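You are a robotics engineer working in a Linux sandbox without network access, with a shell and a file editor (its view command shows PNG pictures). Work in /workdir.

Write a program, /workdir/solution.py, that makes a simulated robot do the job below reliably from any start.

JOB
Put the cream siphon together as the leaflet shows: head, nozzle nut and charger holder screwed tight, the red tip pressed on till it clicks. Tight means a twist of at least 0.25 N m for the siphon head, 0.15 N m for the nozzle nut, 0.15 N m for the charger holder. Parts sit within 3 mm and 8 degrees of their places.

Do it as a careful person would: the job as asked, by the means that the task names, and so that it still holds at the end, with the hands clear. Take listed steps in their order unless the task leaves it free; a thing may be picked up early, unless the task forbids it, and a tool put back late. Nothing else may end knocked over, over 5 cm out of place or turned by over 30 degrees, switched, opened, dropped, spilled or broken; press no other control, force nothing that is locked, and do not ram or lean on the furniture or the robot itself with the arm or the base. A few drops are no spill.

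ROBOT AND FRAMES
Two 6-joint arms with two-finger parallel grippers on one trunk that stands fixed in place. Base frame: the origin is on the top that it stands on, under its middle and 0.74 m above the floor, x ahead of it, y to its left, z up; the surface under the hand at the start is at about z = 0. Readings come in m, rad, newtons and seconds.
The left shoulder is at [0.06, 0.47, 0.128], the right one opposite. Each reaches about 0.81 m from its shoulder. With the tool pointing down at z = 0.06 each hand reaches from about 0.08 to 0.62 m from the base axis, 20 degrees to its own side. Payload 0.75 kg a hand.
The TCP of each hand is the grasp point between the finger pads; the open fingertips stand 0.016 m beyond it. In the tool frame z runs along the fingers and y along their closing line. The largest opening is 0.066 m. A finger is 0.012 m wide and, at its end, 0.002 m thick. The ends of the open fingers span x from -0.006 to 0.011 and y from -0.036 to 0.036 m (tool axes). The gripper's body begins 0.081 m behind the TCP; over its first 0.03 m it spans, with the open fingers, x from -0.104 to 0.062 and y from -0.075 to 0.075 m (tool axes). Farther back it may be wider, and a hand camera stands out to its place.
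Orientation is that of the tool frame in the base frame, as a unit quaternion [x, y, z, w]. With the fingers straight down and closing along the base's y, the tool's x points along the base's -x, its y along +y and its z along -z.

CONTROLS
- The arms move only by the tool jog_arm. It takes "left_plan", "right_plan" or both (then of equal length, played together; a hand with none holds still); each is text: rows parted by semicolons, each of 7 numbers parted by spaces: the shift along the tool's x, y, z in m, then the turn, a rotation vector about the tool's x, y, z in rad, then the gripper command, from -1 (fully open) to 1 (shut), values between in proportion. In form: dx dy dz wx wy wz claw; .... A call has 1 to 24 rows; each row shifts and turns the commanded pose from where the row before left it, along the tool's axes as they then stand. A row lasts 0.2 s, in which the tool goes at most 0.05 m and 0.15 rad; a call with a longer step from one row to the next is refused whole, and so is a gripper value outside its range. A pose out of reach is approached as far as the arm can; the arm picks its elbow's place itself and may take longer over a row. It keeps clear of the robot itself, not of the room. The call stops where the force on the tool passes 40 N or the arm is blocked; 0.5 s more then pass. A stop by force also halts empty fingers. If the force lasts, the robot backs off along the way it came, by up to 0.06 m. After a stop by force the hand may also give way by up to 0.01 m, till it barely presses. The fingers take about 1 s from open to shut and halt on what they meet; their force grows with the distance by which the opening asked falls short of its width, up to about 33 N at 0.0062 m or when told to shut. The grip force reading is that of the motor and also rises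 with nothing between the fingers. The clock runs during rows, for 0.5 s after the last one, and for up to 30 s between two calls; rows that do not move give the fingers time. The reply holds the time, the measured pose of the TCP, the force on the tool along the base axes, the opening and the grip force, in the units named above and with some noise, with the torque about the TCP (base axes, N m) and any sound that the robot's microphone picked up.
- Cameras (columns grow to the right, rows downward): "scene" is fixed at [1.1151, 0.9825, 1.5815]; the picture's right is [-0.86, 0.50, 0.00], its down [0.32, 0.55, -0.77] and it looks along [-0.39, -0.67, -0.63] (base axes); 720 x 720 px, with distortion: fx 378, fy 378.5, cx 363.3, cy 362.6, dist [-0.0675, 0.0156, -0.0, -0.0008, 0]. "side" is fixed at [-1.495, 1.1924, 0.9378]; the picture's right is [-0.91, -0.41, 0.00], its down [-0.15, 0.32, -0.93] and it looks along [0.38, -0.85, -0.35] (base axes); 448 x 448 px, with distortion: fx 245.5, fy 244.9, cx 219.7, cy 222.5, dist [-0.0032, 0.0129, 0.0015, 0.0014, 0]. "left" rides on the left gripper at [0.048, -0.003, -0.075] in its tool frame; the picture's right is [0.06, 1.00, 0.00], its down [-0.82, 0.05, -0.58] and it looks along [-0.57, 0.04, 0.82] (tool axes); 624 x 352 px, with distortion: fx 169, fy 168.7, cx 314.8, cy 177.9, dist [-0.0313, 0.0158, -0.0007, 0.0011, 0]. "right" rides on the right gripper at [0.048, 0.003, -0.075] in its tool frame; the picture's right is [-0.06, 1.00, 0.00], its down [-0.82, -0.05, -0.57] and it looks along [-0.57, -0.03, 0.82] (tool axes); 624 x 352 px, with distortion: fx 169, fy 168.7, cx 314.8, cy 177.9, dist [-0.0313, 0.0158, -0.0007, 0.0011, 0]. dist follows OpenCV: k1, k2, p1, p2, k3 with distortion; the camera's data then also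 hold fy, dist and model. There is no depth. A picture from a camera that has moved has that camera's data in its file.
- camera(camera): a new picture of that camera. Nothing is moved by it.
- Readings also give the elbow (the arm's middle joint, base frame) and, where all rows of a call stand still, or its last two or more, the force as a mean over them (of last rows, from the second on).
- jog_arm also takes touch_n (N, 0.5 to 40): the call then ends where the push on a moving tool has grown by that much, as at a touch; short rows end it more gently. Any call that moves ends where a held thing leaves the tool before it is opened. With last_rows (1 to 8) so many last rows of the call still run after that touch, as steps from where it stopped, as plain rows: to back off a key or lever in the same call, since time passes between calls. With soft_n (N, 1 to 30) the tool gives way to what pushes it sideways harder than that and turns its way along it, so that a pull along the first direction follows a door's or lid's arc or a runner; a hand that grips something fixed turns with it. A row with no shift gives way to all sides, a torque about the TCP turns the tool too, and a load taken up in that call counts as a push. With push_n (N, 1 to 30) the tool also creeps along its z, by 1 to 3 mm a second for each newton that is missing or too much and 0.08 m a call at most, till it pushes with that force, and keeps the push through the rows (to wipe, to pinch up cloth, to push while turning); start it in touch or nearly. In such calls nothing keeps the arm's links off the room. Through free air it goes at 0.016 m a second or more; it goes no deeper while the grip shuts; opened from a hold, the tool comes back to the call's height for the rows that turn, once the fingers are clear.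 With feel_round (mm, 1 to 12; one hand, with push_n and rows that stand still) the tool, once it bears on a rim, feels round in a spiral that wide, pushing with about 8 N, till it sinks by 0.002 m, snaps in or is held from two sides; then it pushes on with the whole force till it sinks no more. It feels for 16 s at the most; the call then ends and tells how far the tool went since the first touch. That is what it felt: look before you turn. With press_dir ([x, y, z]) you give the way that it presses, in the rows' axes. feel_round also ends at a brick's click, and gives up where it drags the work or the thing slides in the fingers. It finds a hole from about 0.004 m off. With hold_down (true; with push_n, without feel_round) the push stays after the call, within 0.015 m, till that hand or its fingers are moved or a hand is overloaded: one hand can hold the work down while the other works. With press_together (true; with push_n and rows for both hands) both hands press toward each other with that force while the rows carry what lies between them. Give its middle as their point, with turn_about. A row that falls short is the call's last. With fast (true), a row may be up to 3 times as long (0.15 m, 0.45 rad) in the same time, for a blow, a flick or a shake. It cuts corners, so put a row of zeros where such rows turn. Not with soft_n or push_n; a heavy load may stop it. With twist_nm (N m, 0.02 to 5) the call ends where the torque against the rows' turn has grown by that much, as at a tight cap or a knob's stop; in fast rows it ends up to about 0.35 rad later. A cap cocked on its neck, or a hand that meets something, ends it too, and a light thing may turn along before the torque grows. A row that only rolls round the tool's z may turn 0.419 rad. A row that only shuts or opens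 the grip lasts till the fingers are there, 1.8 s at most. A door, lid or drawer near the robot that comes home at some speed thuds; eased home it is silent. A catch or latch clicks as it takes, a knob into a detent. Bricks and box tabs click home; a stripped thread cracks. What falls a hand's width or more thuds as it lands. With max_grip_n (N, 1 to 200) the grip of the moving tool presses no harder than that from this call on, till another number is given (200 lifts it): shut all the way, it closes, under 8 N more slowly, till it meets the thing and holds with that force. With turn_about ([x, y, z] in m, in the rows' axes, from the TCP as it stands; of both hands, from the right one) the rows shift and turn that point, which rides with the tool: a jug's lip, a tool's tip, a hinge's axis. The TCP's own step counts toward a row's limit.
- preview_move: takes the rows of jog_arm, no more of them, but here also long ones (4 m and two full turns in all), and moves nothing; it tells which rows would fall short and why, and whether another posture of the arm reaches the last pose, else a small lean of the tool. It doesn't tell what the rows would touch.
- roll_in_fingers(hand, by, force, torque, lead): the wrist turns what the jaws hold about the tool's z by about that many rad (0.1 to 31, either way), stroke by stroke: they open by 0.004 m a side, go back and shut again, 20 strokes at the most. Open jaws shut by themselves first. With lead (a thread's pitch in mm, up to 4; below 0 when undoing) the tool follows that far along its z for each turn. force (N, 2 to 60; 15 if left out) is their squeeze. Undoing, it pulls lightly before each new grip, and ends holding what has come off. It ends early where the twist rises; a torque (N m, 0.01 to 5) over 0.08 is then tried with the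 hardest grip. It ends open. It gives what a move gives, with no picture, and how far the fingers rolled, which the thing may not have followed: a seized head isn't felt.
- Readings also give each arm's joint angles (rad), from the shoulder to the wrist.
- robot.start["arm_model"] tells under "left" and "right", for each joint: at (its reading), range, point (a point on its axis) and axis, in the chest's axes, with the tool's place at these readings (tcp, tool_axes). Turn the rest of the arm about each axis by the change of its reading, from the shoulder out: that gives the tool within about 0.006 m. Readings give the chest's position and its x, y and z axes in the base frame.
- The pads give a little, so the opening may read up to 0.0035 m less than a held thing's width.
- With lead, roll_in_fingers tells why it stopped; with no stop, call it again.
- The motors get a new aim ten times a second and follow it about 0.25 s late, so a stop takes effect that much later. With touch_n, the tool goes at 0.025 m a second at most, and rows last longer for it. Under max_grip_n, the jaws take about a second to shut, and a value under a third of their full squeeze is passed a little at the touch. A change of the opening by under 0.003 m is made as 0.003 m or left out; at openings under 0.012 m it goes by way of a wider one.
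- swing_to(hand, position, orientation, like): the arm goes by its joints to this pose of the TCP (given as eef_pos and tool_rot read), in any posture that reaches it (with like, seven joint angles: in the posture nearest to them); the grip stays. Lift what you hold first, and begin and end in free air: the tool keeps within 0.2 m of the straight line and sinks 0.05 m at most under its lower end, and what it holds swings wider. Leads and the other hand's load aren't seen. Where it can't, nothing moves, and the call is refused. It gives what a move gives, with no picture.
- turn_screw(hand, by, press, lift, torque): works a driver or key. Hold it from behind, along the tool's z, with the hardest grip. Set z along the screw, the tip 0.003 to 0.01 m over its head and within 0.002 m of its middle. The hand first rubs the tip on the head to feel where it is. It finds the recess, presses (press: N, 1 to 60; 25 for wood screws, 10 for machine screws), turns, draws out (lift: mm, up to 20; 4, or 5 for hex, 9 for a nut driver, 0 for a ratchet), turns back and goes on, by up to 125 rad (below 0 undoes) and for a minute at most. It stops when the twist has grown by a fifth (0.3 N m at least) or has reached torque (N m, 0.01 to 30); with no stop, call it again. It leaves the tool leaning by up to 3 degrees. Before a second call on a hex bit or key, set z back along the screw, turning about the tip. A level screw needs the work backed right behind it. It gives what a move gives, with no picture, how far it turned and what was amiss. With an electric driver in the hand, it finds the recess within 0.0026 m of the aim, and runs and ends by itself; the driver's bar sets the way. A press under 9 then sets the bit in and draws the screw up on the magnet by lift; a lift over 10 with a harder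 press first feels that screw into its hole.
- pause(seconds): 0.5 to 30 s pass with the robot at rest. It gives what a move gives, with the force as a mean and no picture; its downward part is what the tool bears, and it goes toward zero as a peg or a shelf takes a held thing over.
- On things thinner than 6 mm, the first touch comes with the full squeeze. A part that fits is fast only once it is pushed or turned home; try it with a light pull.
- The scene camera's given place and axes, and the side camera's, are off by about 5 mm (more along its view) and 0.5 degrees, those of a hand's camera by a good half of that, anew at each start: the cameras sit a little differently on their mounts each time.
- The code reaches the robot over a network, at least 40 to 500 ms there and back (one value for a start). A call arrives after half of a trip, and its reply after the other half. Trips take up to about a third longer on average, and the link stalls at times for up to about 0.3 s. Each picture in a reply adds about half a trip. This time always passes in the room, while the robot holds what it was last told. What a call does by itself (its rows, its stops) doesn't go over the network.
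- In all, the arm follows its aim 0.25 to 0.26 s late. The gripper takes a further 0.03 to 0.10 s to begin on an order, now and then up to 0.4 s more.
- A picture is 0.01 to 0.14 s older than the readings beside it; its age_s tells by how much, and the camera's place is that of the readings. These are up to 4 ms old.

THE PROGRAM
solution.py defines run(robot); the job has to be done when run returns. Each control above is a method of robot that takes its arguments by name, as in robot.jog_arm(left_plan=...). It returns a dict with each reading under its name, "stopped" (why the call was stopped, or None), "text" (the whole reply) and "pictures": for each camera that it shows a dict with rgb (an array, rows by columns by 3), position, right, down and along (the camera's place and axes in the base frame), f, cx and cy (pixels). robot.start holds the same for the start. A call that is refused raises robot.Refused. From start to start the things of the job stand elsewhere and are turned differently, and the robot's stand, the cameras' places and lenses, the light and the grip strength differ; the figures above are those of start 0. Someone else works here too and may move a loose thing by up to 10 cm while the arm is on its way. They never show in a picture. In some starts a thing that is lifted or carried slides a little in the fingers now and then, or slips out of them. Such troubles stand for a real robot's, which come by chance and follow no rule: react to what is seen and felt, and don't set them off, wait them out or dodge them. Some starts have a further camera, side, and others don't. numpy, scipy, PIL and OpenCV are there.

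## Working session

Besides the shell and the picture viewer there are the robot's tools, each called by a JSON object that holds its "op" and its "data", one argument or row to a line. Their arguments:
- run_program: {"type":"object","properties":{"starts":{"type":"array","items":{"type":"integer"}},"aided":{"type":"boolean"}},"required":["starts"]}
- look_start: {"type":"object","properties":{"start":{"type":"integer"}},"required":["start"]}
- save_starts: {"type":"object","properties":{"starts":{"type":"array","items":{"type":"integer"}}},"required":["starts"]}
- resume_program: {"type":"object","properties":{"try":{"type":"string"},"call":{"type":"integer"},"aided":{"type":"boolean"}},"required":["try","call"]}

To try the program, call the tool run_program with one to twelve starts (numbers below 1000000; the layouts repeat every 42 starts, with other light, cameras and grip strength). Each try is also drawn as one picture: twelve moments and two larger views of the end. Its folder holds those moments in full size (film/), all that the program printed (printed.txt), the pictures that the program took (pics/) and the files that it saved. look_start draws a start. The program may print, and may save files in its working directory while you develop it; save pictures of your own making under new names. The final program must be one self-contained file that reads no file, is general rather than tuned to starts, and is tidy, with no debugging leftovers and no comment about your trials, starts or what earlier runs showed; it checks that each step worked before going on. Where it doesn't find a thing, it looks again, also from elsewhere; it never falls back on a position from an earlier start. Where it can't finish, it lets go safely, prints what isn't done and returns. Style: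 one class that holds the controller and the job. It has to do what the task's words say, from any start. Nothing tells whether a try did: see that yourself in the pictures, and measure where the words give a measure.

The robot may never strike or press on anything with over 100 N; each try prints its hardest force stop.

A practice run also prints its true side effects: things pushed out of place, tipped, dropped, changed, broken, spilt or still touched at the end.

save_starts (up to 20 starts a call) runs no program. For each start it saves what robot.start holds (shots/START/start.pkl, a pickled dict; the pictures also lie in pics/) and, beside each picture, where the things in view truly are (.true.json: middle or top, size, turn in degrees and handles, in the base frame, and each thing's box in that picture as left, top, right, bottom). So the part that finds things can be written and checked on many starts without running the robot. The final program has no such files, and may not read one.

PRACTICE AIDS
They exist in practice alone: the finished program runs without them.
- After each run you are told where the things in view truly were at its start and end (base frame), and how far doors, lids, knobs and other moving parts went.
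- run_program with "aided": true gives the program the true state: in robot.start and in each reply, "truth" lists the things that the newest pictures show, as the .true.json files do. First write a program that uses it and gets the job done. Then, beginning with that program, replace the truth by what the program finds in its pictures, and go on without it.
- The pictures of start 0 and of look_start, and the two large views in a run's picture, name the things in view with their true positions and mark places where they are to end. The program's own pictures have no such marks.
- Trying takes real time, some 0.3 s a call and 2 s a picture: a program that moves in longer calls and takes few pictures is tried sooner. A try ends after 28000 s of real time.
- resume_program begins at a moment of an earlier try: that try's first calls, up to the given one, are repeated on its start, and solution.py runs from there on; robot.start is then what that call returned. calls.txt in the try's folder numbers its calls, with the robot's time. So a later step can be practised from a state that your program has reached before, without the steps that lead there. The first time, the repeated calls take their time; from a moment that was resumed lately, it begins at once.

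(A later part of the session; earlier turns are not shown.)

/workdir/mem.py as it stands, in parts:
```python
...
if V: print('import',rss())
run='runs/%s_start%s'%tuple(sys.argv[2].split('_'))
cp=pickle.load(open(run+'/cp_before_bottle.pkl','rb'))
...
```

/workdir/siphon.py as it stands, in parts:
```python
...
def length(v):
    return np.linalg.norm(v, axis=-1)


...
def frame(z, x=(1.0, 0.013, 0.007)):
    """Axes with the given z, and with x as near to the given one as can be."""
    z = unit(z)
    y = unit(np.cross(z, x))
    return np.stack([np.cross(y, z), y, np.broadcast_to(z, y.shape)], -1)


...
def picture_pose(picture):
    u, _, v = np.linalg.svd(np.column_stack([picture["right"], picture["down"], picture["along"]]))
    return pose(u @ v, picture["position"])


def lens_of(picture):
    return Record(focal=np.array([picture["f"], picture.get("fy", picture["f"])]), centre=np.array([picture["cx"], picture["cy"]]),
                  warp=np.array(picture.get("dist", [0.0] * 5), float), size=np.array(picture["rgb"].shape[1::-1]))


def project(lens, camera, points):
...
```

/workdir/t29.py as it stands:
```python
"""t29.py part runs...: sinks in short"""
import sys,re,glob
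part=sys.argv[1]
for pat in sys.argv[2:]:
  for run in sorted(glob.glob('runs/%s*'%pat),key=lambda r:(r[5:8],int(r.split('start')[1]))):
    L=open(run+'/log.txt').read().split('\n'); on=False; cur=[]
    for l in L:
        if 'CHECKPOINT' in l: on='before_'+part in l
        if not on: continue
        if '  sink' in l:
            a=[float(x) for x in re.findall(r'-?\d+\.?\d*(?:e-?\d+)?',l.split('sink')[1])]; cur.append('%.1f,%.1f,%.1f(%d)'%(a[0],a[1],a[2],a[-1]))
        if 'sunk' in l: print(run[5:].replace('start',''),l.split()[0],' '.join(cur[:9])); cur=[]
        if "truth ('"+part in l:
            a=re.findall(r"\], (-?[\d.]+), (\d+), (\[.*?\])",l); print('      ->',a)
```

{"op": "run_program", "data": {
  "starts": [126,127,128,129,130,132,133,134,135,136,137,138]
}}

```text
start 126: the program ran to its end; ended at 1122 s after 725 calls; force stops 0; side effects: none; picture: runs/033_start126/film.png
truly, at the start (base frame, m): siphon bottle middle [0.345, 0.006, 0.08], turned 127.0 degrees; head gasket middle [0.459, 0.153, 0.016], turned -120.0 degrees; valve piston middle [0.177, 0.066, 0.013], turned 128.0 degrees; gas charger middle [0.367, -0.209, 0.042], turned -59.0 degrees; siphon head middle [0.236, 0.008, 0.033], turned -165.0 degrees; nozzle nut middle [0.22, -0.08, 0.022], turned -169.0 degrees; charger holder middle [0.347, -0.087, 0.024], turned -78.0 degrees; tulip tip middle [0.17, -0.073, 0.019], turned -107.0 degrees; siphon parts board middle [0.302, -0.035, 0.014], turned -106.0 degrees; siphon leaflet middle [0.597, -0.032, 0.133], turned -100.0 degrees; green staff t-shirt middle [0.458, 0.451, 0.04], its own corners (two of the hem, then the upper outer ends) [[0.504, 0.334, 0.002], [0.343, 0.486, 0.002], [0.345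, 0.468, 0.019], [0.51, 0.444, 0.001]], the middle of its top edge [0.395, 0.518, 0.011], 14% lying open
truly, at the end (base frame, m): siphon bottle middle [0.284, 0.164, 0.08], turned 109.0 degrees; head gasket middle [0.283, 0.165, 0.147], turned -139.0 degrees; siphon head middle [0.293, 0.168, 0.161], turned -157.0 degrees; nozzle nut middle [0.298, 0.171, 0.192], turned 130.0 degrees; charger holder middle [0.269, 0.158, 0.207], turned -101.0 degrees; tulip tip middle [0.298, 0.171, 0.216], turned 0.0 degrees; green staff t-shirt middle [0.458, 0.451, 0.04], its own corners (two of the hem, then the upper outer ends) [[0.504, 0.334, 0.002], [0.343, 0.486, 0.002], [0.345, 0.468, 0.019], [0.51, 0.444, 0.001]], the middle of its top edge [0.395, 0.518, 0.011], 14% lying open
truly, parts that move: grounds drawer slides from 0 (shut) to 75 (open) mm: 0 at the start, 0 to 0 on the way, 0 at the end
The siphon is put together.

start 127: the program ran to its end; ended at 1280 s after 772 calls; force stops 0; side effects: none; picture: runs/033_start127/film.png
truly, at the start (base frame, m): siphon bottle middle [0.384, 0.072, 0.08], turned -73.0 degrees; head gasket middle [0.178, 0.285, 0.011], turned -144.0 degrees; valve piston middle [0.209, 0.176, 0.023], turned -135.0 degrees; gas charger middle [0.517, -0.172, 0.042], turned 103.0 degrees; siphon head middle [0.227, 0.064, 0.033], turned -158.0 degrees; nozzle nut middle [0.293, 0.003, 0.021], turned 155.0 degrees; charger holder middle [0.357, -0.126, 0.023], turned 51.0 degrees; tulip tip middle [0.24, 0.187, 0.019], turned 103.0 degrees; siphon parts board middle [0.35, 0.045, 0.014], turned -82.0 degrees; siphon leaflet middle [0.606, 0.084, 0.133], turned -82.0 degrees; green staff t-shirt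 middle [0.354, 0.501, 0.04], its own corners (two of the hem, then the upper outer ends) [[0.431, 0.402, 0.002], [0.233, 0.501, 0.002], [0.241, 0.485, 0.019], [0.406, 0.509, 0.001]], the middle of its top edge [0.274, 0.547, 0.011], 14% lying open
truly, at the end (base frame, m): siphon bottle middle [0.17, -0.084, 0.07], turned -132.0 degrees; gas charger middle [0.154, -0.088, 0.192], turned 118.0 degrees; siphon head middle [0.18, -0.082, 0.151], turned -166.0 degrees; nozzle nut middle [0.186, -0.08, 0.182], turned 52.0 degrees; charger holder middle [0.154, -0.088, 0.197], turned -25.0 degrees; tulip tip middle [0.185, -0.08, 0.206], turned 18.0 degrees; green staff t-shirt middle [0.354, 0.501, 0.04], its own corners (two of the hem, then the upper outer ends) [[0.431, 0.402, 0.002], [0.233, 0.501, 0.002], [0.241, 0.485, 0.019], [0.406, 0.509, 0.001]], the middle of its top edge [0.274, 0.547, 0.011], 14% lying open
The siphon is put together.

start 128: the program ran to its end; ended at 1541 s after 760 calls; force stops 0; side effects: none; picture: runs/033_start128/film.png
truly, at the start (base frame, m): siphon bottle middle [0.283, -0.013, 0.08], turned -62.0 degrees; head gasket middle [0.149, -0.022, 0.016], turned -52.0 degrees; gas charger middle [0.211, -0.162, 0.042], turned 150.0 degrees; siphon head middle [0.314, 0.164, 0.033], turned 117.0 degrees; nozzle nut middle [0.043, -0.274, 0.017], turned -180.0 degrees; charger holder middle [0.332, -0.196, 0.024], turned 43.0 degrees; tulip tip middle [0.091, -0.11, 0.019], turned -156.0 degrees; siphon parts board middle [0.234, -0.043, 0.014], turned -97.0 degrees; siphon leaflet middle [0.517, -0.065, 0.133], turned -99.0 degrees; green staff t-shirt middle [0.37, 0.395, 0.04], its own corners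 (two of the hem, then the upper outer ends) [[0.419, 0.279, 0.002], [0.255, 0.428, 0.002], [0.258, 0.41, 0.019], [0.423, 0.389, 0.001]], the middle of its top edge [0.307, 0.461, 0.011], 14% lying open
truly, at the end (base frame, m): siphon bottle middle [0.214, -0.088, 0.08], turned 9.0 degrees; head gasket middle [0.214, -0.088, 0.147], turned -58.0 degrees; siphon head middle [0.221, -0.081, 0.161], turned -135.0 degrees; nozzle nut middle [0.225, -0.076, 0.192], turned -165.0 degrees; charger holder middle [0.202, -0.099, 0.207], turned -123.0 degrees; tulip tip middle [0.225, -0.076, 0.216], turned -12.0 degrees; green staff t-shirt middle [0.37, 0.395, 0.04], its own corners (two of the hem, then the upper outer ends) [[0.419, 0.279, 0.002], [0.255, 0.428, 0.002], [0.258, 0.41, 0.019], [0.423, 0.389, 0.001]], the middle of its top edge [0.307, 0.461, 0.011], 14% lying open
truly, parts that move: grounds drawer slides from 0 (shut) to 75 (open) mm: 0 at the start, 0 to 0 on the way, 0 at the end
The siphon is put together.

start 129: the program ran to its end; ended at 1286 s after 745 calls; force stops 0; side effects: none; picture: runs/033_start129/film.png
truly, at the start (base frame, m): siphon bottle middle [0.376, -0.114, 0.08], turned 14.0 degrees; head gasket middle [0.183, 0.063, 0.016], turned -107.0 degrees; valve piston middle [0.119, -0.141, 0.023], turned -97.0 degrees; gas charger middle [0.253, -0.24, 0.042], turned 90.0 degrees; siphon head middle [0.395, 0.21, 0.033], turned -112.0 degrees; nozzle nut middle [0.177, -0.063, 0.021], turned -11.0 degrees; charger holder middle [0.34, -0.222, 0.023], turned -5.0 degrees; tulip tip middle [0.104, -0.21, 0.019], turned -112.0 degrees; siphon parts board middle [0.297, -0.016, 0.014], turned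 -107.0 degrees; siphon leaflet middle [0.562, -0.092, 0.133], turned -104.0 degrees; green staff t-shirt middle [0.462, 0.397, 0.04], its own corners (two of the hem, then the upper outer ends) [[0.499, 0.277, 0.002], [0.35, 0.441, 0.002], [0.352, 0.423, 0.019], [0.514, 0.387, 0.001]], the middle of its top edge [0.405, 0.469, 0.011], 14% lying open
truly, at the end (base frame, m): siphon bottle middle [0.262, -0.104, 0.08], turned 12.0 degrees; head gasket middle [0.262, -0.104, 0.147], turned -109.0 degrees; siphon head middle [0.259, -0.113, 0.161], turned 69.0 degrees; nozzle nut middle [0.257, -0.119, 0.192], turned -156.0 degrees; charger holder middle [0.268, -0.089, 0.207], turned -103.0 degrees; tulip tip middle [0.256, -0.119, 0.216], turned -136.0 degrees; green staff t-shirt middle [0.462, 0.397, 0.04], its own corners (two of the hem, then the upper outer ends) [[0.499, 0.277, 0.002], [0.35, 0.441, 0.002], [0.352, 0.423, 0.019], [0.514, 0.387, 0.001]], the middle of its top edge [0.405, 0.469, 0.011], 14% lying open
truly, parts that move: label printer cover turns from 0 (shut) to 100 (open) degrees: -0 at the start, -0 to -0 on the way, -0 at the end
The siphon is put together.

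start 130: the program ran to its end; ended at 1341 s after 766 calls; force stops 0; side effects: none; picture: runs/033_start130/film.png
truly, at the start (base frame, m): siphon bottle middle [0.264, -0.083, 0.08], turned -105.0 degrees; head gasket middle [0.411, 0.073, 0.016], turned -110.0 degrees; valve piston middle [0.163, 0.11, 0.023], turned 175.0 degrees; gas charger middle [0.225, -0.244, 0.042], turned 28.0 degrees; siphon head middle [0.346, 0.156, 0.033], turned -116.0 degrees; nozzle nut middle [0.128, -0.176, 0.022], turned -85.0 degrees; charger holder middle [0.386, -0.066, 0.024], turned -80.0 degrees; siphon parts board middle [0.261, -0.024, 0.014], turned -101.0 degrees; siphon leaflet middle [0.526, -0.076, 0.133], turned -101.0 degrees; green staff t-shirt middle [0.406, 0.41, 0.04], its own corners (two of the hem, then the upper outer ends) [[0.449, 0.292, 0.002], [0.292, 0.448, 0.002], [0.294, 0.43, 0.019], [0.458, 0.402, 0.001]], the middle of its top edge [0.345, 0.478, 0.011], 14% lying open
truly, at the end (base frame, m): siphon bottle middle [0.235, -0.091, 0.08], turned -104.0 degrees; head gasket middle [0.235, -0.09, 0.147], turned -179.0 degrees; siphon head middle [0.23, -0.082, 0.161], turned -62.0 degrees; nozzle nut middle [0.227, -0.077, 0.192], turned 98.0 degrees; charger holder middle [0.242, -0.105, 0.207], turned -94.0 degrees; tulip tip middle [0.227, -0.077, 0.216], turned 126.0 degrees; green staff t-shirt middle [0.406, 0.41, 0.04], its own corners (two of the hem, then the upper outer ends) [[0.449, 0.292, 0.002], [0.292, 0.448, 0.002], [0.294, 0.43, 0.019], [0.458, 0.402, 0.001]], the middle of its top edge [0.345, 0.478, 0.011], 14% lying open
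truly, parts that move: label printer cover turns from 0 (shut) to 100 (open) degrees: -0 at the start, -0 to -0 on the way, -0 at the end
The siphon is put together.

start 132: the program ran to its end; ended at 1365 s after 815 calls; force stops 0; side effects: none; picture: runs/033_start132/film.png
truly, at the start (base frame, m): siphon bottle middle [0.366, -0.108, 0.08], turned -79.0 degrees; head gasket middle [0.15, -0.071, 0.011], turned -53.0 degrees; valve piston middle [0.293, 0.08, 0.023], turned -20.0 degrees; gas charger middle [0.437, -0.252, 0.042], turned 85.0 degrees; siphon head middle [0.216, 0.219, 0.031], turned -6.0 degrees; nozzle nut middle [0.255, -0.273, 0.021], turned 87.0 degrees; charger holder middle [0.338, -0.202, 0.023], turned 15.0 degrees; tulip tip middle [0.249, -0.127, 0.019], turned -106.0 degrees; siphon parts board middle [0.304, -0.043, 0.014], turned -91.0 degrees; green staff t-shirt middle [0.371, 0.41, 0.04], its own corners (two of the hem, then the upper outer ends) [[0.434, 0.301, 0.002], [0.252, 0.427, 0.002], [0.257, 0.41, 0.019], [0.424, 0.411, 0.001]], the middle of its top edge [0.299, 0.466, 0.011], 14% lying open; siphon leaflet middle [0.567, -0.082, 0.133], turned -91.0 degrees
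truly, at the end (base frame, m): siphon bottle middle [0.298, 0.162, 0.08], turned 93.0 degrees; head gasket middle [0.297, 0.162, 0.148], turned -94.0 degrees; siphon head middle [0.289, 0.167, 0.161], turned -28.0 degrees; nozzle nut middle [0.284, 0.169, 0.192], turned 127.0 degrees; charger holder middle [0.312, 0.155, 0.207], turned -92.0 degrees; tulip tip middle [0.284, 0.169, 0.216], turned 131.0 degrees; green staff t-shirt middle [0.371, 0.41, 0.04], its own corners (two of the hem, then the upper outer ends) [[0.434, 0.301, 0.002], [0.252, 0.427, 0.002], [0.257, 0.41, 0.019], [0.424, 0.411, 0.001]], the middle of its top edge [0.299, 0.466, 0.011], 14% lying open
bottle: the bottle slipped out of the left hand
The siphon is put together.

start 133: the program ran to its end; ended at 1827 s after 1050 calls; force stops 0; side effects: none; picture: runs/033_start133/film.png
truly, at the start (base frame, m): siphon bottle middle [0.325, -0.011, 0.08], turned 134.0 degrees; head gasket middle [0.159, 0.133, 0.016], turned 60.0 degrees; valve piston middle [0.196, 0.258, 0.013], turned 55.0 degrees; gas charger middle [0.297, -0.122, 0.042], turned 64.0 degrees; siphon head middle [0.323, 0.18, 0.033], turned 44.0 degrees; nozzle nut middle [0.196, -0.081, 0.022], turned -99.0 degrees; charger holder middle [0.425, -0.23, 0.024], turned 52.0 degrees; tulip tip middle [0.214, 0.02, 0.019], turned 70.0 degrees; siphon parts board middle [0.299, -0.019, 0.014], turned -87.0 degrees; siphon leaflet middle [0.558, 0.012, 0.133], turned -87.0 degrees; green staff t-shirt middle [0.324, 0.453, 0.04], its own corners (two of the hem, then the upper outer ends) [[0.394, 0.349, 0.002], [0.204, 0.462, 0.002], [0.21, 0.446, 0.019], [0.376, 0.458, 0.001]], the middle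 of its top edge [0.248, 0.505, 0.011], 14% lying open
truly, at the end (base frame, m): siphon bottle middle [0.271, 0.084, 0.08], turned 135.0 degrees; siphon head middle [0.266, 0.075, 0.161], turned 64.0 degrees; nozzle nut middle [0.264, 0.07, 0.192], turned -136.0 degrees; charger holder middle [0.278, 0.099, 0.207], turned -115.0 degrees; tulip tip middle [0.264, 0.07, 0.216], turned -130.0 degrees; green staff t-shirt middle [0.324, 0.453, 0.04], its own corners (two of the hem, then the upper outer ends) [[0.394, 0.349, 0.002], [0.204, 0.462, 0.002], [0.21, 0.446, 0.019], [0.376, 0.458, 0.001]], the middle of its top edge [0.248, 0.505, 0.011], 14% lying open
truly, parts that move: label printer cover turns from 0 (shut) to 100 (open) degrees: -0 at the start, -0 to -0 on the way, -0 at the end
gasket: the gasket does not sit right
gasket: the gasket does not sit right
gasket: the gasket does not go onto its seat
gasket: the gasket does not sit right
The siphon is put together.

start 134: the program ran to its end; ended at 1116 s after 750 calls; force stops 0; side effects: none; picture: runs/033_start134/film.png
truly, at the start (base frame, m): siphon bottle middle [0.414, 0.038, 0.08], turned -13.0 degrees; head gasket middle [0.344, 0.263, 0.016], turned 142.0 degrees; valve piston middle [0.2, 0.025, 0.013], turned 140.0 degrees; gas charger middle [0.418, 0.169, 0.042], turned -98.0 degrees; siphon head middle [0.301, -0.053, 0.033], turned -106.0 degrees; nozzle nut middle [0.318, 0.167, 0.021], turned -24.0 degrees; charger holder middle [0.369, -0.134, 0.023], turned -66.0 degrees; tulip tip middle [0.206, -0.03, 0.013], turned -127.0 degrees; siphon parts board middle [0.347, 0.072, 0.014], turned -83.0 degrees; siphon leaflet middle [0.611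, 0.087, 0.133], turned -86.0 degrees
truly, at the end (base frame, m): siphon bottle middle [0.241, 0.107, 0.08], turned -48.0 degrees; head gasket middle [0.241, 0.107, 0.147], turned 137.0 degrees; gas charger middle [0.239, 0.091, 0.202], turned -47.0 degrees; siphon head middle [0.242, 0.117, 0.161], turned -98.0 degrees; nozzle nut middle [0.243, 0.123, 0.192], turned -166.0 degrees; charger holder middle [0.239, 0.091, 0.207], turned -126.0 degrees; tulip tip middle [0.243, 0.122, 0.216], turned 91.0 degrees; green staff t-shirt middle [0.351, 0.529, 0.04], its own corners (two of the hem, then the upper outer ends) [[0.429, 0.43, 0.002], [0.231, 0.53, 0.002], [0.238, 0.514, 0.019], [0.403, 0.537, 0.001]], the middle of its top edge [0.272, 0.575, 0.011], 14% lying open
The siphon is put together.

start 135: the program ran to its end; ended at 1121 s after 768 calls; force stops 0; side effects: none; picture: runs/033_start135/film.png
truly, at the start (base frame, m): siphon bottle middle [0.308, 0.035, 0.08], turned -103.0 degrees; head gasket middle [0.16, 0.297, 0.011], turned -54.0 degrees; valve piston middle [0.282, 0.153, 0.023], turned 138.0 degrees; gas charger middle [0.33, -0.042, 0.042], turned 90.0 degrees; siphon head middle [0.396, 0.17, 0.033], turned 19.0 degrees; nozzle nut middle [0.238, -0.257, 0.011], turned 101.0 degrees; charger holder middle [0.372, -0.234, 0.013], turned -76.0 degrees; tulip tip middle [0.224, -0.052, 0.019], turned -39.0 degrees; siphon parts board middle [0.308, 0.038, 0.014], turned -88.0 degrees; siphon leaflet middle [0.571, 0.152, 0.133], turned -85.0 degrees; green staff t-shirt middle [0.353, 0.493, 0.04], its own corners (two of the hem, then the upper outer ends) [[0.421, 0.388, 0.002], [0.233, 0.505, 0.002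], [0.239, 0.488, 0.019], [0.406, 0.497, 0.001]], the middle of its top edge [0.278, 0.546, 0.011], 14% lying open
truly, at the end (base frame, m): siphon bottle middle [0.201, 0.078, 0.08], turned -117.0 degrees; head gasket middle [0.201, 0.078, 0.148], turned 167.0 degrees; siphon head middle [0.191, 0.082, 0.161], turned -24.0 degrees; nozzle nut middle [0.186, 0.084, 0.192], turned 92.0 degrees; charger holder middle [0.215, 0.071, 0.207], turned -90.0 degrees; tulip tip middle [0.186, 0.084, 0.216], turned -153.0 degrees; green staff t-shirt middle [0.353, 0.493, 0.04], its own corners (two of the hem, then the upper outer ends) [[0.421, 0.388, 0.002], [0.233, 0.505, 0.002], [0.239, 0.488, 0.019], [0.406, 0.497, 0.001]], the middle of its top edge [0.278, 0.546, 0.011], 14% lying open
The siphon is put together.

start 136: the program ran to its end; ended at 1355 s after 800 calls; force stops 0; side effects: none; picture: runs/033_start136/film.png
truly, at the start (base frame, m): siphon bottle middle [0.245, -0.088, 0.08], turned -81.0 degrees; head gasket middle [0.186, 0.14, 0.016], turned 90.0 degrees; valve piston middle [0.263, 0.107, 0.023], turned 167.0 degrees; gas charger middle [0.394, -0.05, 0.042], turned 82.0 degrees; siphon head middle [0.37, 0.131, 0.033], turned 0.0 degrees; nozzle nut middle [0.131, 0.108, 0.022], turned -105.0 degrees; charger holder middle [0.351, 0.018, 0.024], turned 151.0 degrees; tulip tip middle [0.179, -0.229, 0.019], turned 32.0 degrees; siphon leaflet middle [0.521, 0.01, 0.133], turned -91.0 degrees; siphon parts board middle [0.256, -0.032, 0.014], turned -91.0 degrees; green staff t-shirt middle [0.324, 0.387, 0.04], its own corners (two of the hem, then the upper outer ends) [[0.388, 0.279, 0.002], [0.205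, 0.405, 0.002], [0.211, 0.388, 0.019], [0.377, 0.389, 0.001]], the middle of its top edge [0.252, 0.444, 0.011], 14% lying open; label roll middle [0.744, 0.242, 0.189], turned 89.0 degrees; coffee filter bag middle [0.74, 0.009, 0.168], turned 101.0 degrees
truly, at the end (base frame, m): siphon bottle middle [0.244, -0.092, 0.08], turned -82.0 degrees; head gasket middle [0.244, -0.092, 0.147], turned -166.0 degrees; siphon head middle [0.247, -0.082, 0.161], turned -109.0 degrees; nozzle nut middle [0.249, -0.077, 0.192], turned -47.0 degrees; charger holder middle [0.239, -0.107, 0.207], turned 54.0 degrees; tulip tip middle [0.249, -0.077, 0.216], turned 123.0 degrees; green staff t-shirt middle [0.324, 0.387, 0.04], its own corners (two of the hem, then the upper outer ends) [[0.388, 0.279, 0.002], [0.205, 0.405, 0.002], [0.211, 0.388, 0.019], [0.377, 0.389, 0.001]], the middle of its top edge [0.252, 0.444, 0.011], 14% lying open
truly, parts that move: label printer cover turns from 0 (shut) to 100 (open) degrees: -0 at the start, -0 to -0 on the way, -0 at the end; grounds drawer slides from 0 (shut) to 75 (open) mm: 0 at the start, 0 to 0 on the way, 0 at the end; dripper valve turns from 0 (shut) to 90 (open) degrees: 0 at the start, 0 to 0 on the way, 0 at the end
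The siphon is put together.

start 137: the program ran to its end; ended at 1448 s after 891 calls; force stops 0; side effects: none; picture: runs/033_start137/film.png
truly, at the start (base frame, m): siphon bottle middle [0.327, -0.126, 0.08], turned 72.0 degrees; head gasket middle [0.177, 0.212, 0.016], turned 10.0 degrees; valve piston middle [0.309, 0.118, 0.023], turned 176.0 degrees; gas charger middle [0.269, -0.208, 0.042], turned 19.0 degrees; siphon head middle [0.306, 0.178, 0.033], turned 170.0 degrees; nozzle nut middle [0.132, 0.136, 0.022], turned 29.0 degrees; charger holder middle [0.33, 0.016, 0.024], turned 118.0 degrees; tulip tip middle [0.205, 0.104, 0.019], turned -19.0 degrees; siphon leaflet middle [0.494, -0.034, 0.133], turned -101.0 degrees; siphon parts board middle [0.242, 0.015, 0.014], turned -101.0 degrees; green staff t-shirt middle [0.371, 0.451, 0.04], its own corners (two of the hem, then the upper outer ends) [[0.415, 0.333, 0.002], [0.256, 0.488, 0.002], [0.259, 0.47, 0.019], [0.423, 0.443, 0.001]], the middle of its top edge [0.309, 0.518, 0.011], 14% lying open; coffee filter bag middle [0.716, 0.007, 0.168], turned 91.0 degrees
truly, at the end (base frame, m): siphon bottle middle [0.205, -0.086, 0.08], turned 88.0 degrees; siphon head middle [0.204, -0.076, 0.161], turned -83.0 degrees; nozzle nut middle [0.203, -0.07, 0.192], turned 75.0 degrees; charger holder middle [0.207, -0.102, 0.207], turned 98.0 degrees; tulip tip middle [0.202, -0.07, 0.216], turned 129.0 degrees; green staff t-shirt middle [0.371, 0.451, 0.04], its own corners (two of the hem, then the upper outer ends) [[0.415, 0.333, 0.002], [0.256, 0.488, 0.002], [0.259, 0.47, 0.019], [0.423, 0.443, 0.001]], the middle of its top edge [0.309, 0.518, 0.011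], 14% lying open
truly, parts that move: second seaming roll slides from 0 (shut) to 13 (open) mm: -0 at the start, -0 to -0 on the way, -0 at the end; grounds drawer slides from 0 (shut) to 75 (open) mm: 0 at the start, 0 to 0 on the way, 0 at the end
gasket: the gasket does not sit right
nut: the nut slipped out of the left hand
The siphon is put together.

start 138: the program ran to its end; ended at 1139 s after 732 calls; force stops 0; side effects: none; picture: runs/033_start138/film.png
truly, at the start (base frame, m): siphon bottle middle [0.162, -0.247, 0.07], turned -166.0 degrees; head gasket middle [0.106, 0.0, 0.016], turned -20.0 degrees; valve piston middle [0.193, 0.11, 0.023], turned 19.0 degrees; gas charger middle [0.265, -0.003, 0.042], turned 55.0 degrees; siphon head middle [0.131, 0.295, 0.028], turned -74.0 degrees; nozzle nut middle [0.114, 0.071, 0.022], turned 149.0 degrees; charger holder middle [0.192, -0.061, 0.024], turned -55.0 degrees; tulip tip middle [0.251, 0.164, 0.019], turned 67.0 degrees; siphon parts board middle [0.233, 0.032, 0.014], turned -104.0 degrees; siphon leaflet middle [0.486, -0.044, 0.133], turned -103.0 degrees; green staff t-shirt middle [0.384, 0.445, 0.04], its own corners (two of the hem, then the upper outer ends) [[0.423, 0.326, 0.002], [0.271, 0.487, 0.002], [0.273, 0.47, 0.019], [0.436, 0.435, 0.001]], the middle of its top edge [0.325, 0.516, 0.011], 14% lying open
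truly, at the end (base frame, m): siphon bottle middle [0.209, -0.178, 0.08], turned -170.0 degrees; siphon head middle [0.204, -0.187, 0.161], turned 61.0 degrees; nozzle nut middle [0.201, -0.192, 0.192], turned -48.0 degrees; charger holder middle [0.217, -0.164, 0.207], turned -38.0 degrees; tulip tip middle [0.201, -0.192, 0.216], turned -83.0 degrees; green staff t-shirt middle [0.384, 0.445, 0.04], its own corners (two of the hem, then the upper outer ends) [[0.423, 0.326, 0.002], [0.271, 0.487, 0.002], [0.273, 0.47, 0.019], [0.436, 0.435, 0.001]], the middle of its top edge [0.325, 0.516, 0.011], 14% lying open
truly, parts that move: grounds drawer slides from 0 (shut) to 75 (open) mm: 0 at the start, 0 to 0 on the way, 0 at the end
The siphon is put together.
```

View /workdir/runs/033_start133/film.png

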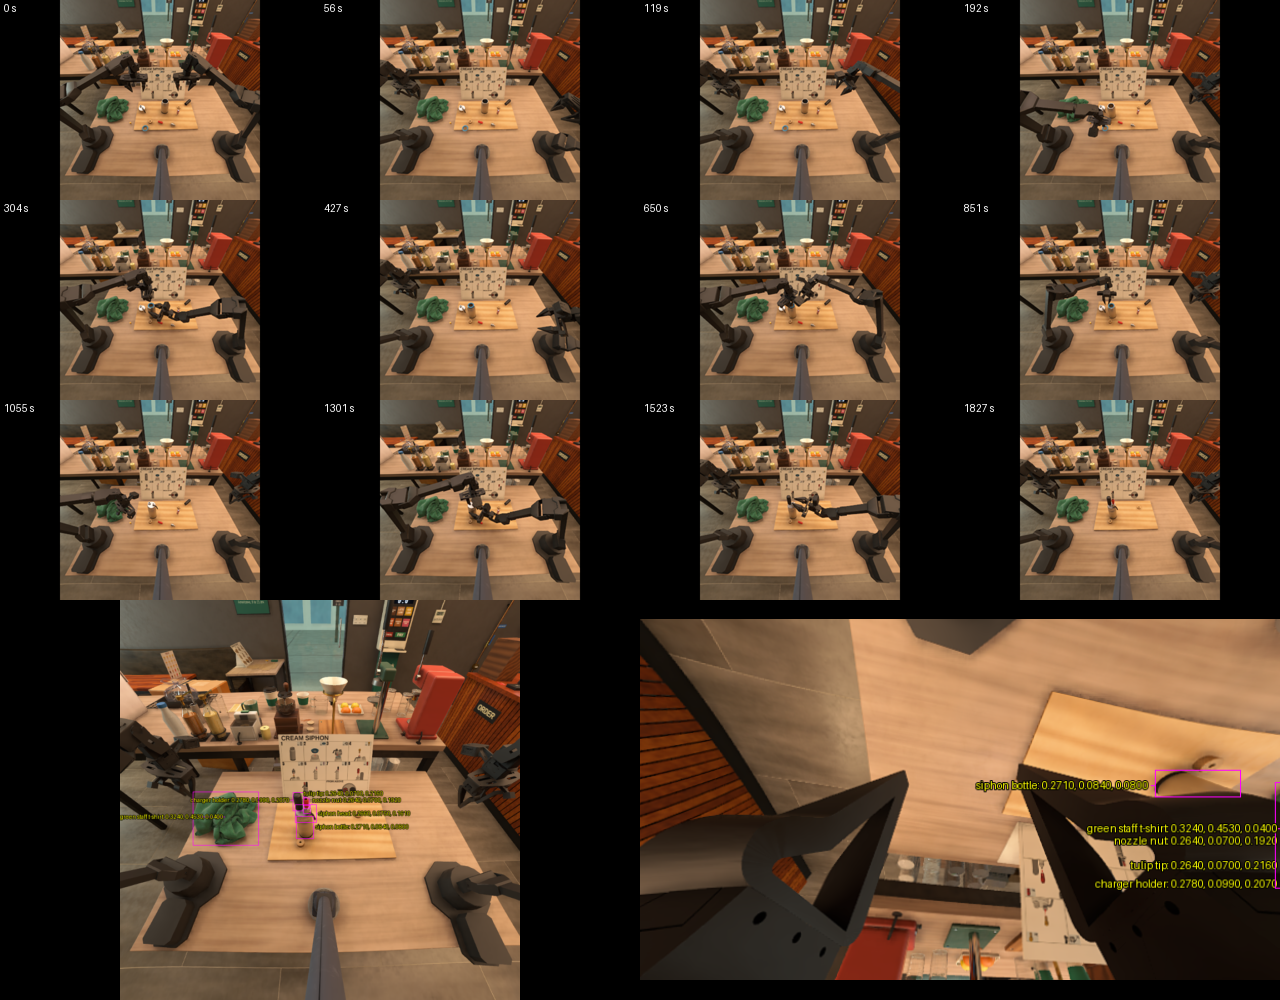

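```bash
cd /workdir; df -h . | tail -1; ls runs/033_start133/pics/*.png | wc -l; ls runs/033_start133/pics/*.png | xargs -n1 basename | sed 's/.png//' | sed -n 28,150p | tr '\n' ' '; echo; grep -c . runs/033_start133/calls.txt; for r in 030 031; do python t29.py gasket $r; done 2>&1 | cut -c1-200 | head -40
```

```text
/dev/vda        252G   18G   64G  22% /
283
064_right 071_left 073_left 081_left 086_left 1021_left 1024_left 1028_left 1030_left 1034_left 1036_left 1044_right 1045_left 1046_right 104_left 1050_left 1051_right 1054_left 1055_right 1063_left 1064_right 1067_left 1068_right 1075_right 1077_right 107_left 1083_left 1085_left 1110_left 1112_left 112_left 114_left 117_left 120_left 127_right 128_left 129_right 132_left 133_right 137_left 138_right 148_left 149_right 157_left 158_right 165_left 167_left 170_left 173_left 180_right 184_right 192_left 194_left 210_right 211_left 212_right 216_left 217_right 220_left 221_right 230_left 231_right 237_left 239_left 242_left 244_left 246_left 248_left 250_left 252_left 255_left 257_left 259_left 262_right 264_right 266_right 269_right 271_right 273_right 275_right 277_right 279_right 282_right 284_right 287_left 291_left 293_left 295_left 302_right 304_right 312_left 314_left 328_right 329_left 330_right 333_left 334_right 336_left 337_right 340_left 341_right 350_left 351_right 354_left 355_right 362_right 363_left 364_right 369_left 370_right 378_left 379_right 383_left 384_right 389_left 390_right 393_left 395_right 406_right 407_left 408_right 411_left 412_right 
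1050
030_17 [120 0.1,0.7,1.9(4) -0.6,-0.2,-1.9(3) 0.0,-0.3,-4.6(2)
      -> [('-33.0', '0', '[0.132, 0.143]'), ('-6.0', '0', '[0.0, 0.14]')]
030_20 [126 -0.4,-0.2,1.5(2) 0.8,0.1,-1.7(1) 0.7,-0.2,-4.3(4) -0.4,-0.3,-3.8(7) 0.0,0.1,-4.0(9) -0.0,0.2,-4.0(7) -0.1,-0.1,-4.0(0)
      -> [('-79.0', '0', '[0.142, 0.153]'), ('87.0', '0', '[0.01, 0.15]')]
030_23 [123 0.1,1.0,-1.3(2) 0.2,-0.9,-0.9(4) -0.2,-0.7,-1.1(-1) -0.4,-1.7,-1.3(9)
030_23 [145 1.2,-1.5,1.2(0) 1.2,0.2,-0.9(7) 0.1,-1.7,-0.7(8) 0.7,-0.2,-0.8(8) 0.7,-0.0,-1.1(11)
030_23 [161 0.7,-2.1,4.9(2) 0.0,-0.3,-1.0(5) -0.4,-1.1,-1.0(6) -0.6,-1.0,-1.2(9) -0.5,-0.9,-1.3(11)
030_23 [176 -0.4,-0.2,-0.2(0) -0.9,-1.4,-1.1(11)
030_23 [231 0.0,-0.1,1.3(1) 0.9,0.9,-1.7(2) -0.9,-0.0,-1.8(-1) -0.7,-0.7,-1.8(3) -0.4,-0.6,-2.2(2)
      -> [('114.0', '1', '[0.148, 0.16]'), ('169.0', '0', '[0.01, 0.15]')]
      -> [('114.0', '1', '[0.148, 0.16]'), ('169.0', '0', '[0.01, 0.15]')]
030_23 [343 0.1,-0.7,1.7(2) 0.1,1.0,-0.1(3) -0.2,0.8,-1.5(10)
030_23 [351 -0.8,-0.8,1.4(2) -1.1,-0.3,-1.0(3) -0.5,0.3,-1.6(8) -0.1,1.3,-1.9(14)
      -> [('111.0', '0', '[0.142, 0.153]'), ('171.0', '0', '[0.01, 0.15]')]
030_25 [118 -0.4,0.8,-0.3(-1) -0.4,0.9,-0.3(7) -0.0,0.7,-0.4(10)
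030_25 [129 -0.5,0.7,-0.7(-1) -1.2,-1.5,-0.9(12)
030_25 [135 0.3,0.6,2.8(1) 0.1,-1.1,-0.1(2) 0.1,-1.4,-1.4(13)
030_25 [147 0.5,0.0,0.3(-2) 0.5,-0.9,-0.9(8) 0.1,-1.5,-1.0(15)
030_25 [194 0.9,0.8,0.6(2) -0.5,-0.8,-1.4(5) -1.0,-1.3,-2.1(15)
      -> [('-74.0', '0', '[0.132, 0.143]'), ('-99.0', '0', '[0.0, 0.14]')]
030_26 [121 0.6,-1.1,2.1(2) -0.4,-0.2,-1.5(2) -0.2,0.2,-3.4(4) -0.1,0.1,-5.6(7)
      -> [('-95.0', '0', '[0.142, 0.153]'), ('-25.0', '0', '[0.01, 0.15]')]
030_27 [119 0.5,0.2,2.2(0) 0.6,1.2,-0.7(3) -0.2,-0.3,-5.1(3)
      -> [('45.0', '0', '[0.142, 0.153]'), ('37.0', '0', '[0.01, 0.15]')]
030_28 [121 0.1,0.8,-0.5(2) -0.3,-0.2,-1.9(7) -0.3,-0.3,-2.1(7) -0.4,-0.1,-2.3(0) -0.3,-0.4,-3.4(4) -0.4,-0.4,-5.0(7)
      -> [('-170.0', '0', '[0.142, 0.153]'), ('-118.0', '0', '[0.01, 0.15]')]
030_29 [93 -0.3,0.1,-0.1(1) -0.7,-0.3,-2.2(0) -0.7,-0.2,-2.2(1) -0.6,-0.2,-2.2(3) -0.3,-0.9,-2.0(5)
      -> [('-98.0', '0', '[0.142, 0.153]'), ('-9.0', '0', '[0.01, 0.15]')]
030_30 [222 -0.4,0.9,-0.3(3) 0.0,-0.2,0.1(5) -0.4,-1.7,0.2(12)
030_30 [239 0.5,-0.7,2.8(2) 0.1,-0.4,-0.1(6) 0.2,-0.0,-0.0(6) 0.3,-0.0,0.1(2) 0.3,-0.0,0.1(6)
030_30 [255 -0.2,0.5,0.4(1) -0.3,0.2,0.5(5) 0.0,-0.7,0.5(1) -0.1,-0.9,0.5(3)
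030_30 [274 -0.8,-0.3,2.6(2) 0.0,0.6,0.3(2) 0.4,-2.1,0.8(10)
030_30 [330 -1.0,-0.8,2.0(0) -0.7,0.3,-1.7(0) -0.5,-0.3,-4.2(1) -0.6,0.1,-4.4(1) -0.6,0.1,-4.4(2) -0.3,0.1,-6.2(2)
      -> [('-174.0', '0', '[0.132, 0.143]'), ('-111.0', '0', '[0.0, 0.14]')]
030_31 [138 0.1,-0.1,-0.3(1) 0.1,-0.1,-2.0(4) -0.1,-1.0,-4.0(5) -0.3,0.1,-4.9(11)
      -> [('126.0', '9', '[0.141, 0.161]'), ('-129.0', '0', '[0.01, 0.15]')]
      -> [('126.0', '9', '[0.141, 0.161]'), ('-129.0', '0', '[0.01, 0.15]')]
030_31 [205 0.4,-0.4,3.9(2) -0.2,0.9,1.3(3) -1.1,-0.3,-1.2(3) -0.4,0.0,-2.3(10) -0.5,-0.2,-2.4(11)
      -> [('109.0', '0', '[0.142, 0.153]'), ('-129.0', '0', '[0.01, 0.15]')]
030_32 [118 0.6,-0.0,0.3(1) 0.0,0.5,-3.4(1) 0.1,0.5,-3.4(3) 0.1,0.3,-4.4(16)
```

```bash
cd /workdir && cat > crop.py <<'E'
"""crop.py run from to x y z half_mm: crops of the recorded pictures round a point"""
import sys,glob,json,os,numpy as np,cv2
from siphon import project,picture_pose,lens_of,frame,length
run='runs/%s_start%s'%tuple(sys.argv[1].split('_')); a,b=map(int,sys.argv[2:4]); P=np.array(list(map(float,sys.argv[4:7]))); h=float(sys.argv[7])/1000; N=int(os.environ.get('N',160)); T=[]
for f in sorted(glob.glob(run+'/pics/*.png'),key=lambda f:int(os.path.basename(f).split('_')[0])):
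    n=int(os.path.basename(f).split('_')[0])
    if not a<=n<=b: continue
    d=json.load(open(f[:-3]+'json')); d['rgb']=im=cv2.imread(f); C=picture_pose(d); far=length(P-C[:3,3])
    if far>float(os.environ.get('FAR',0.2)): continue
    F=frame(P-C[:3,3],np.cross(P-C[:3,3],[0,0,1])); u=np.linspace(-h,h,N)
    g=P+u[None,:,None]*F[:,0]+u[:,None,None]*F[:,1]
    t=cv2.remap(im,np.float32(project(lens_of(d),C,g)),None,cv2.INTER_CUBIC); t=np.uint8(255*(t/255)**0.7)
    cv2.putText(t,os.path.basename(f)[:5],(2,12),0,0.42,(0,255,255),1); T.append(t)
W=1280//N; T+=[0*T[0]]*(-len(T)%W); cv2.imwrite('v/a.png',np.vstack([np.hstack(T[i:i+W]) for i in range(0,len(T),W)]))
E
python crop.py 033_133 126 560 0.271 0.084 0.15 55
```

```text
(no output)
```

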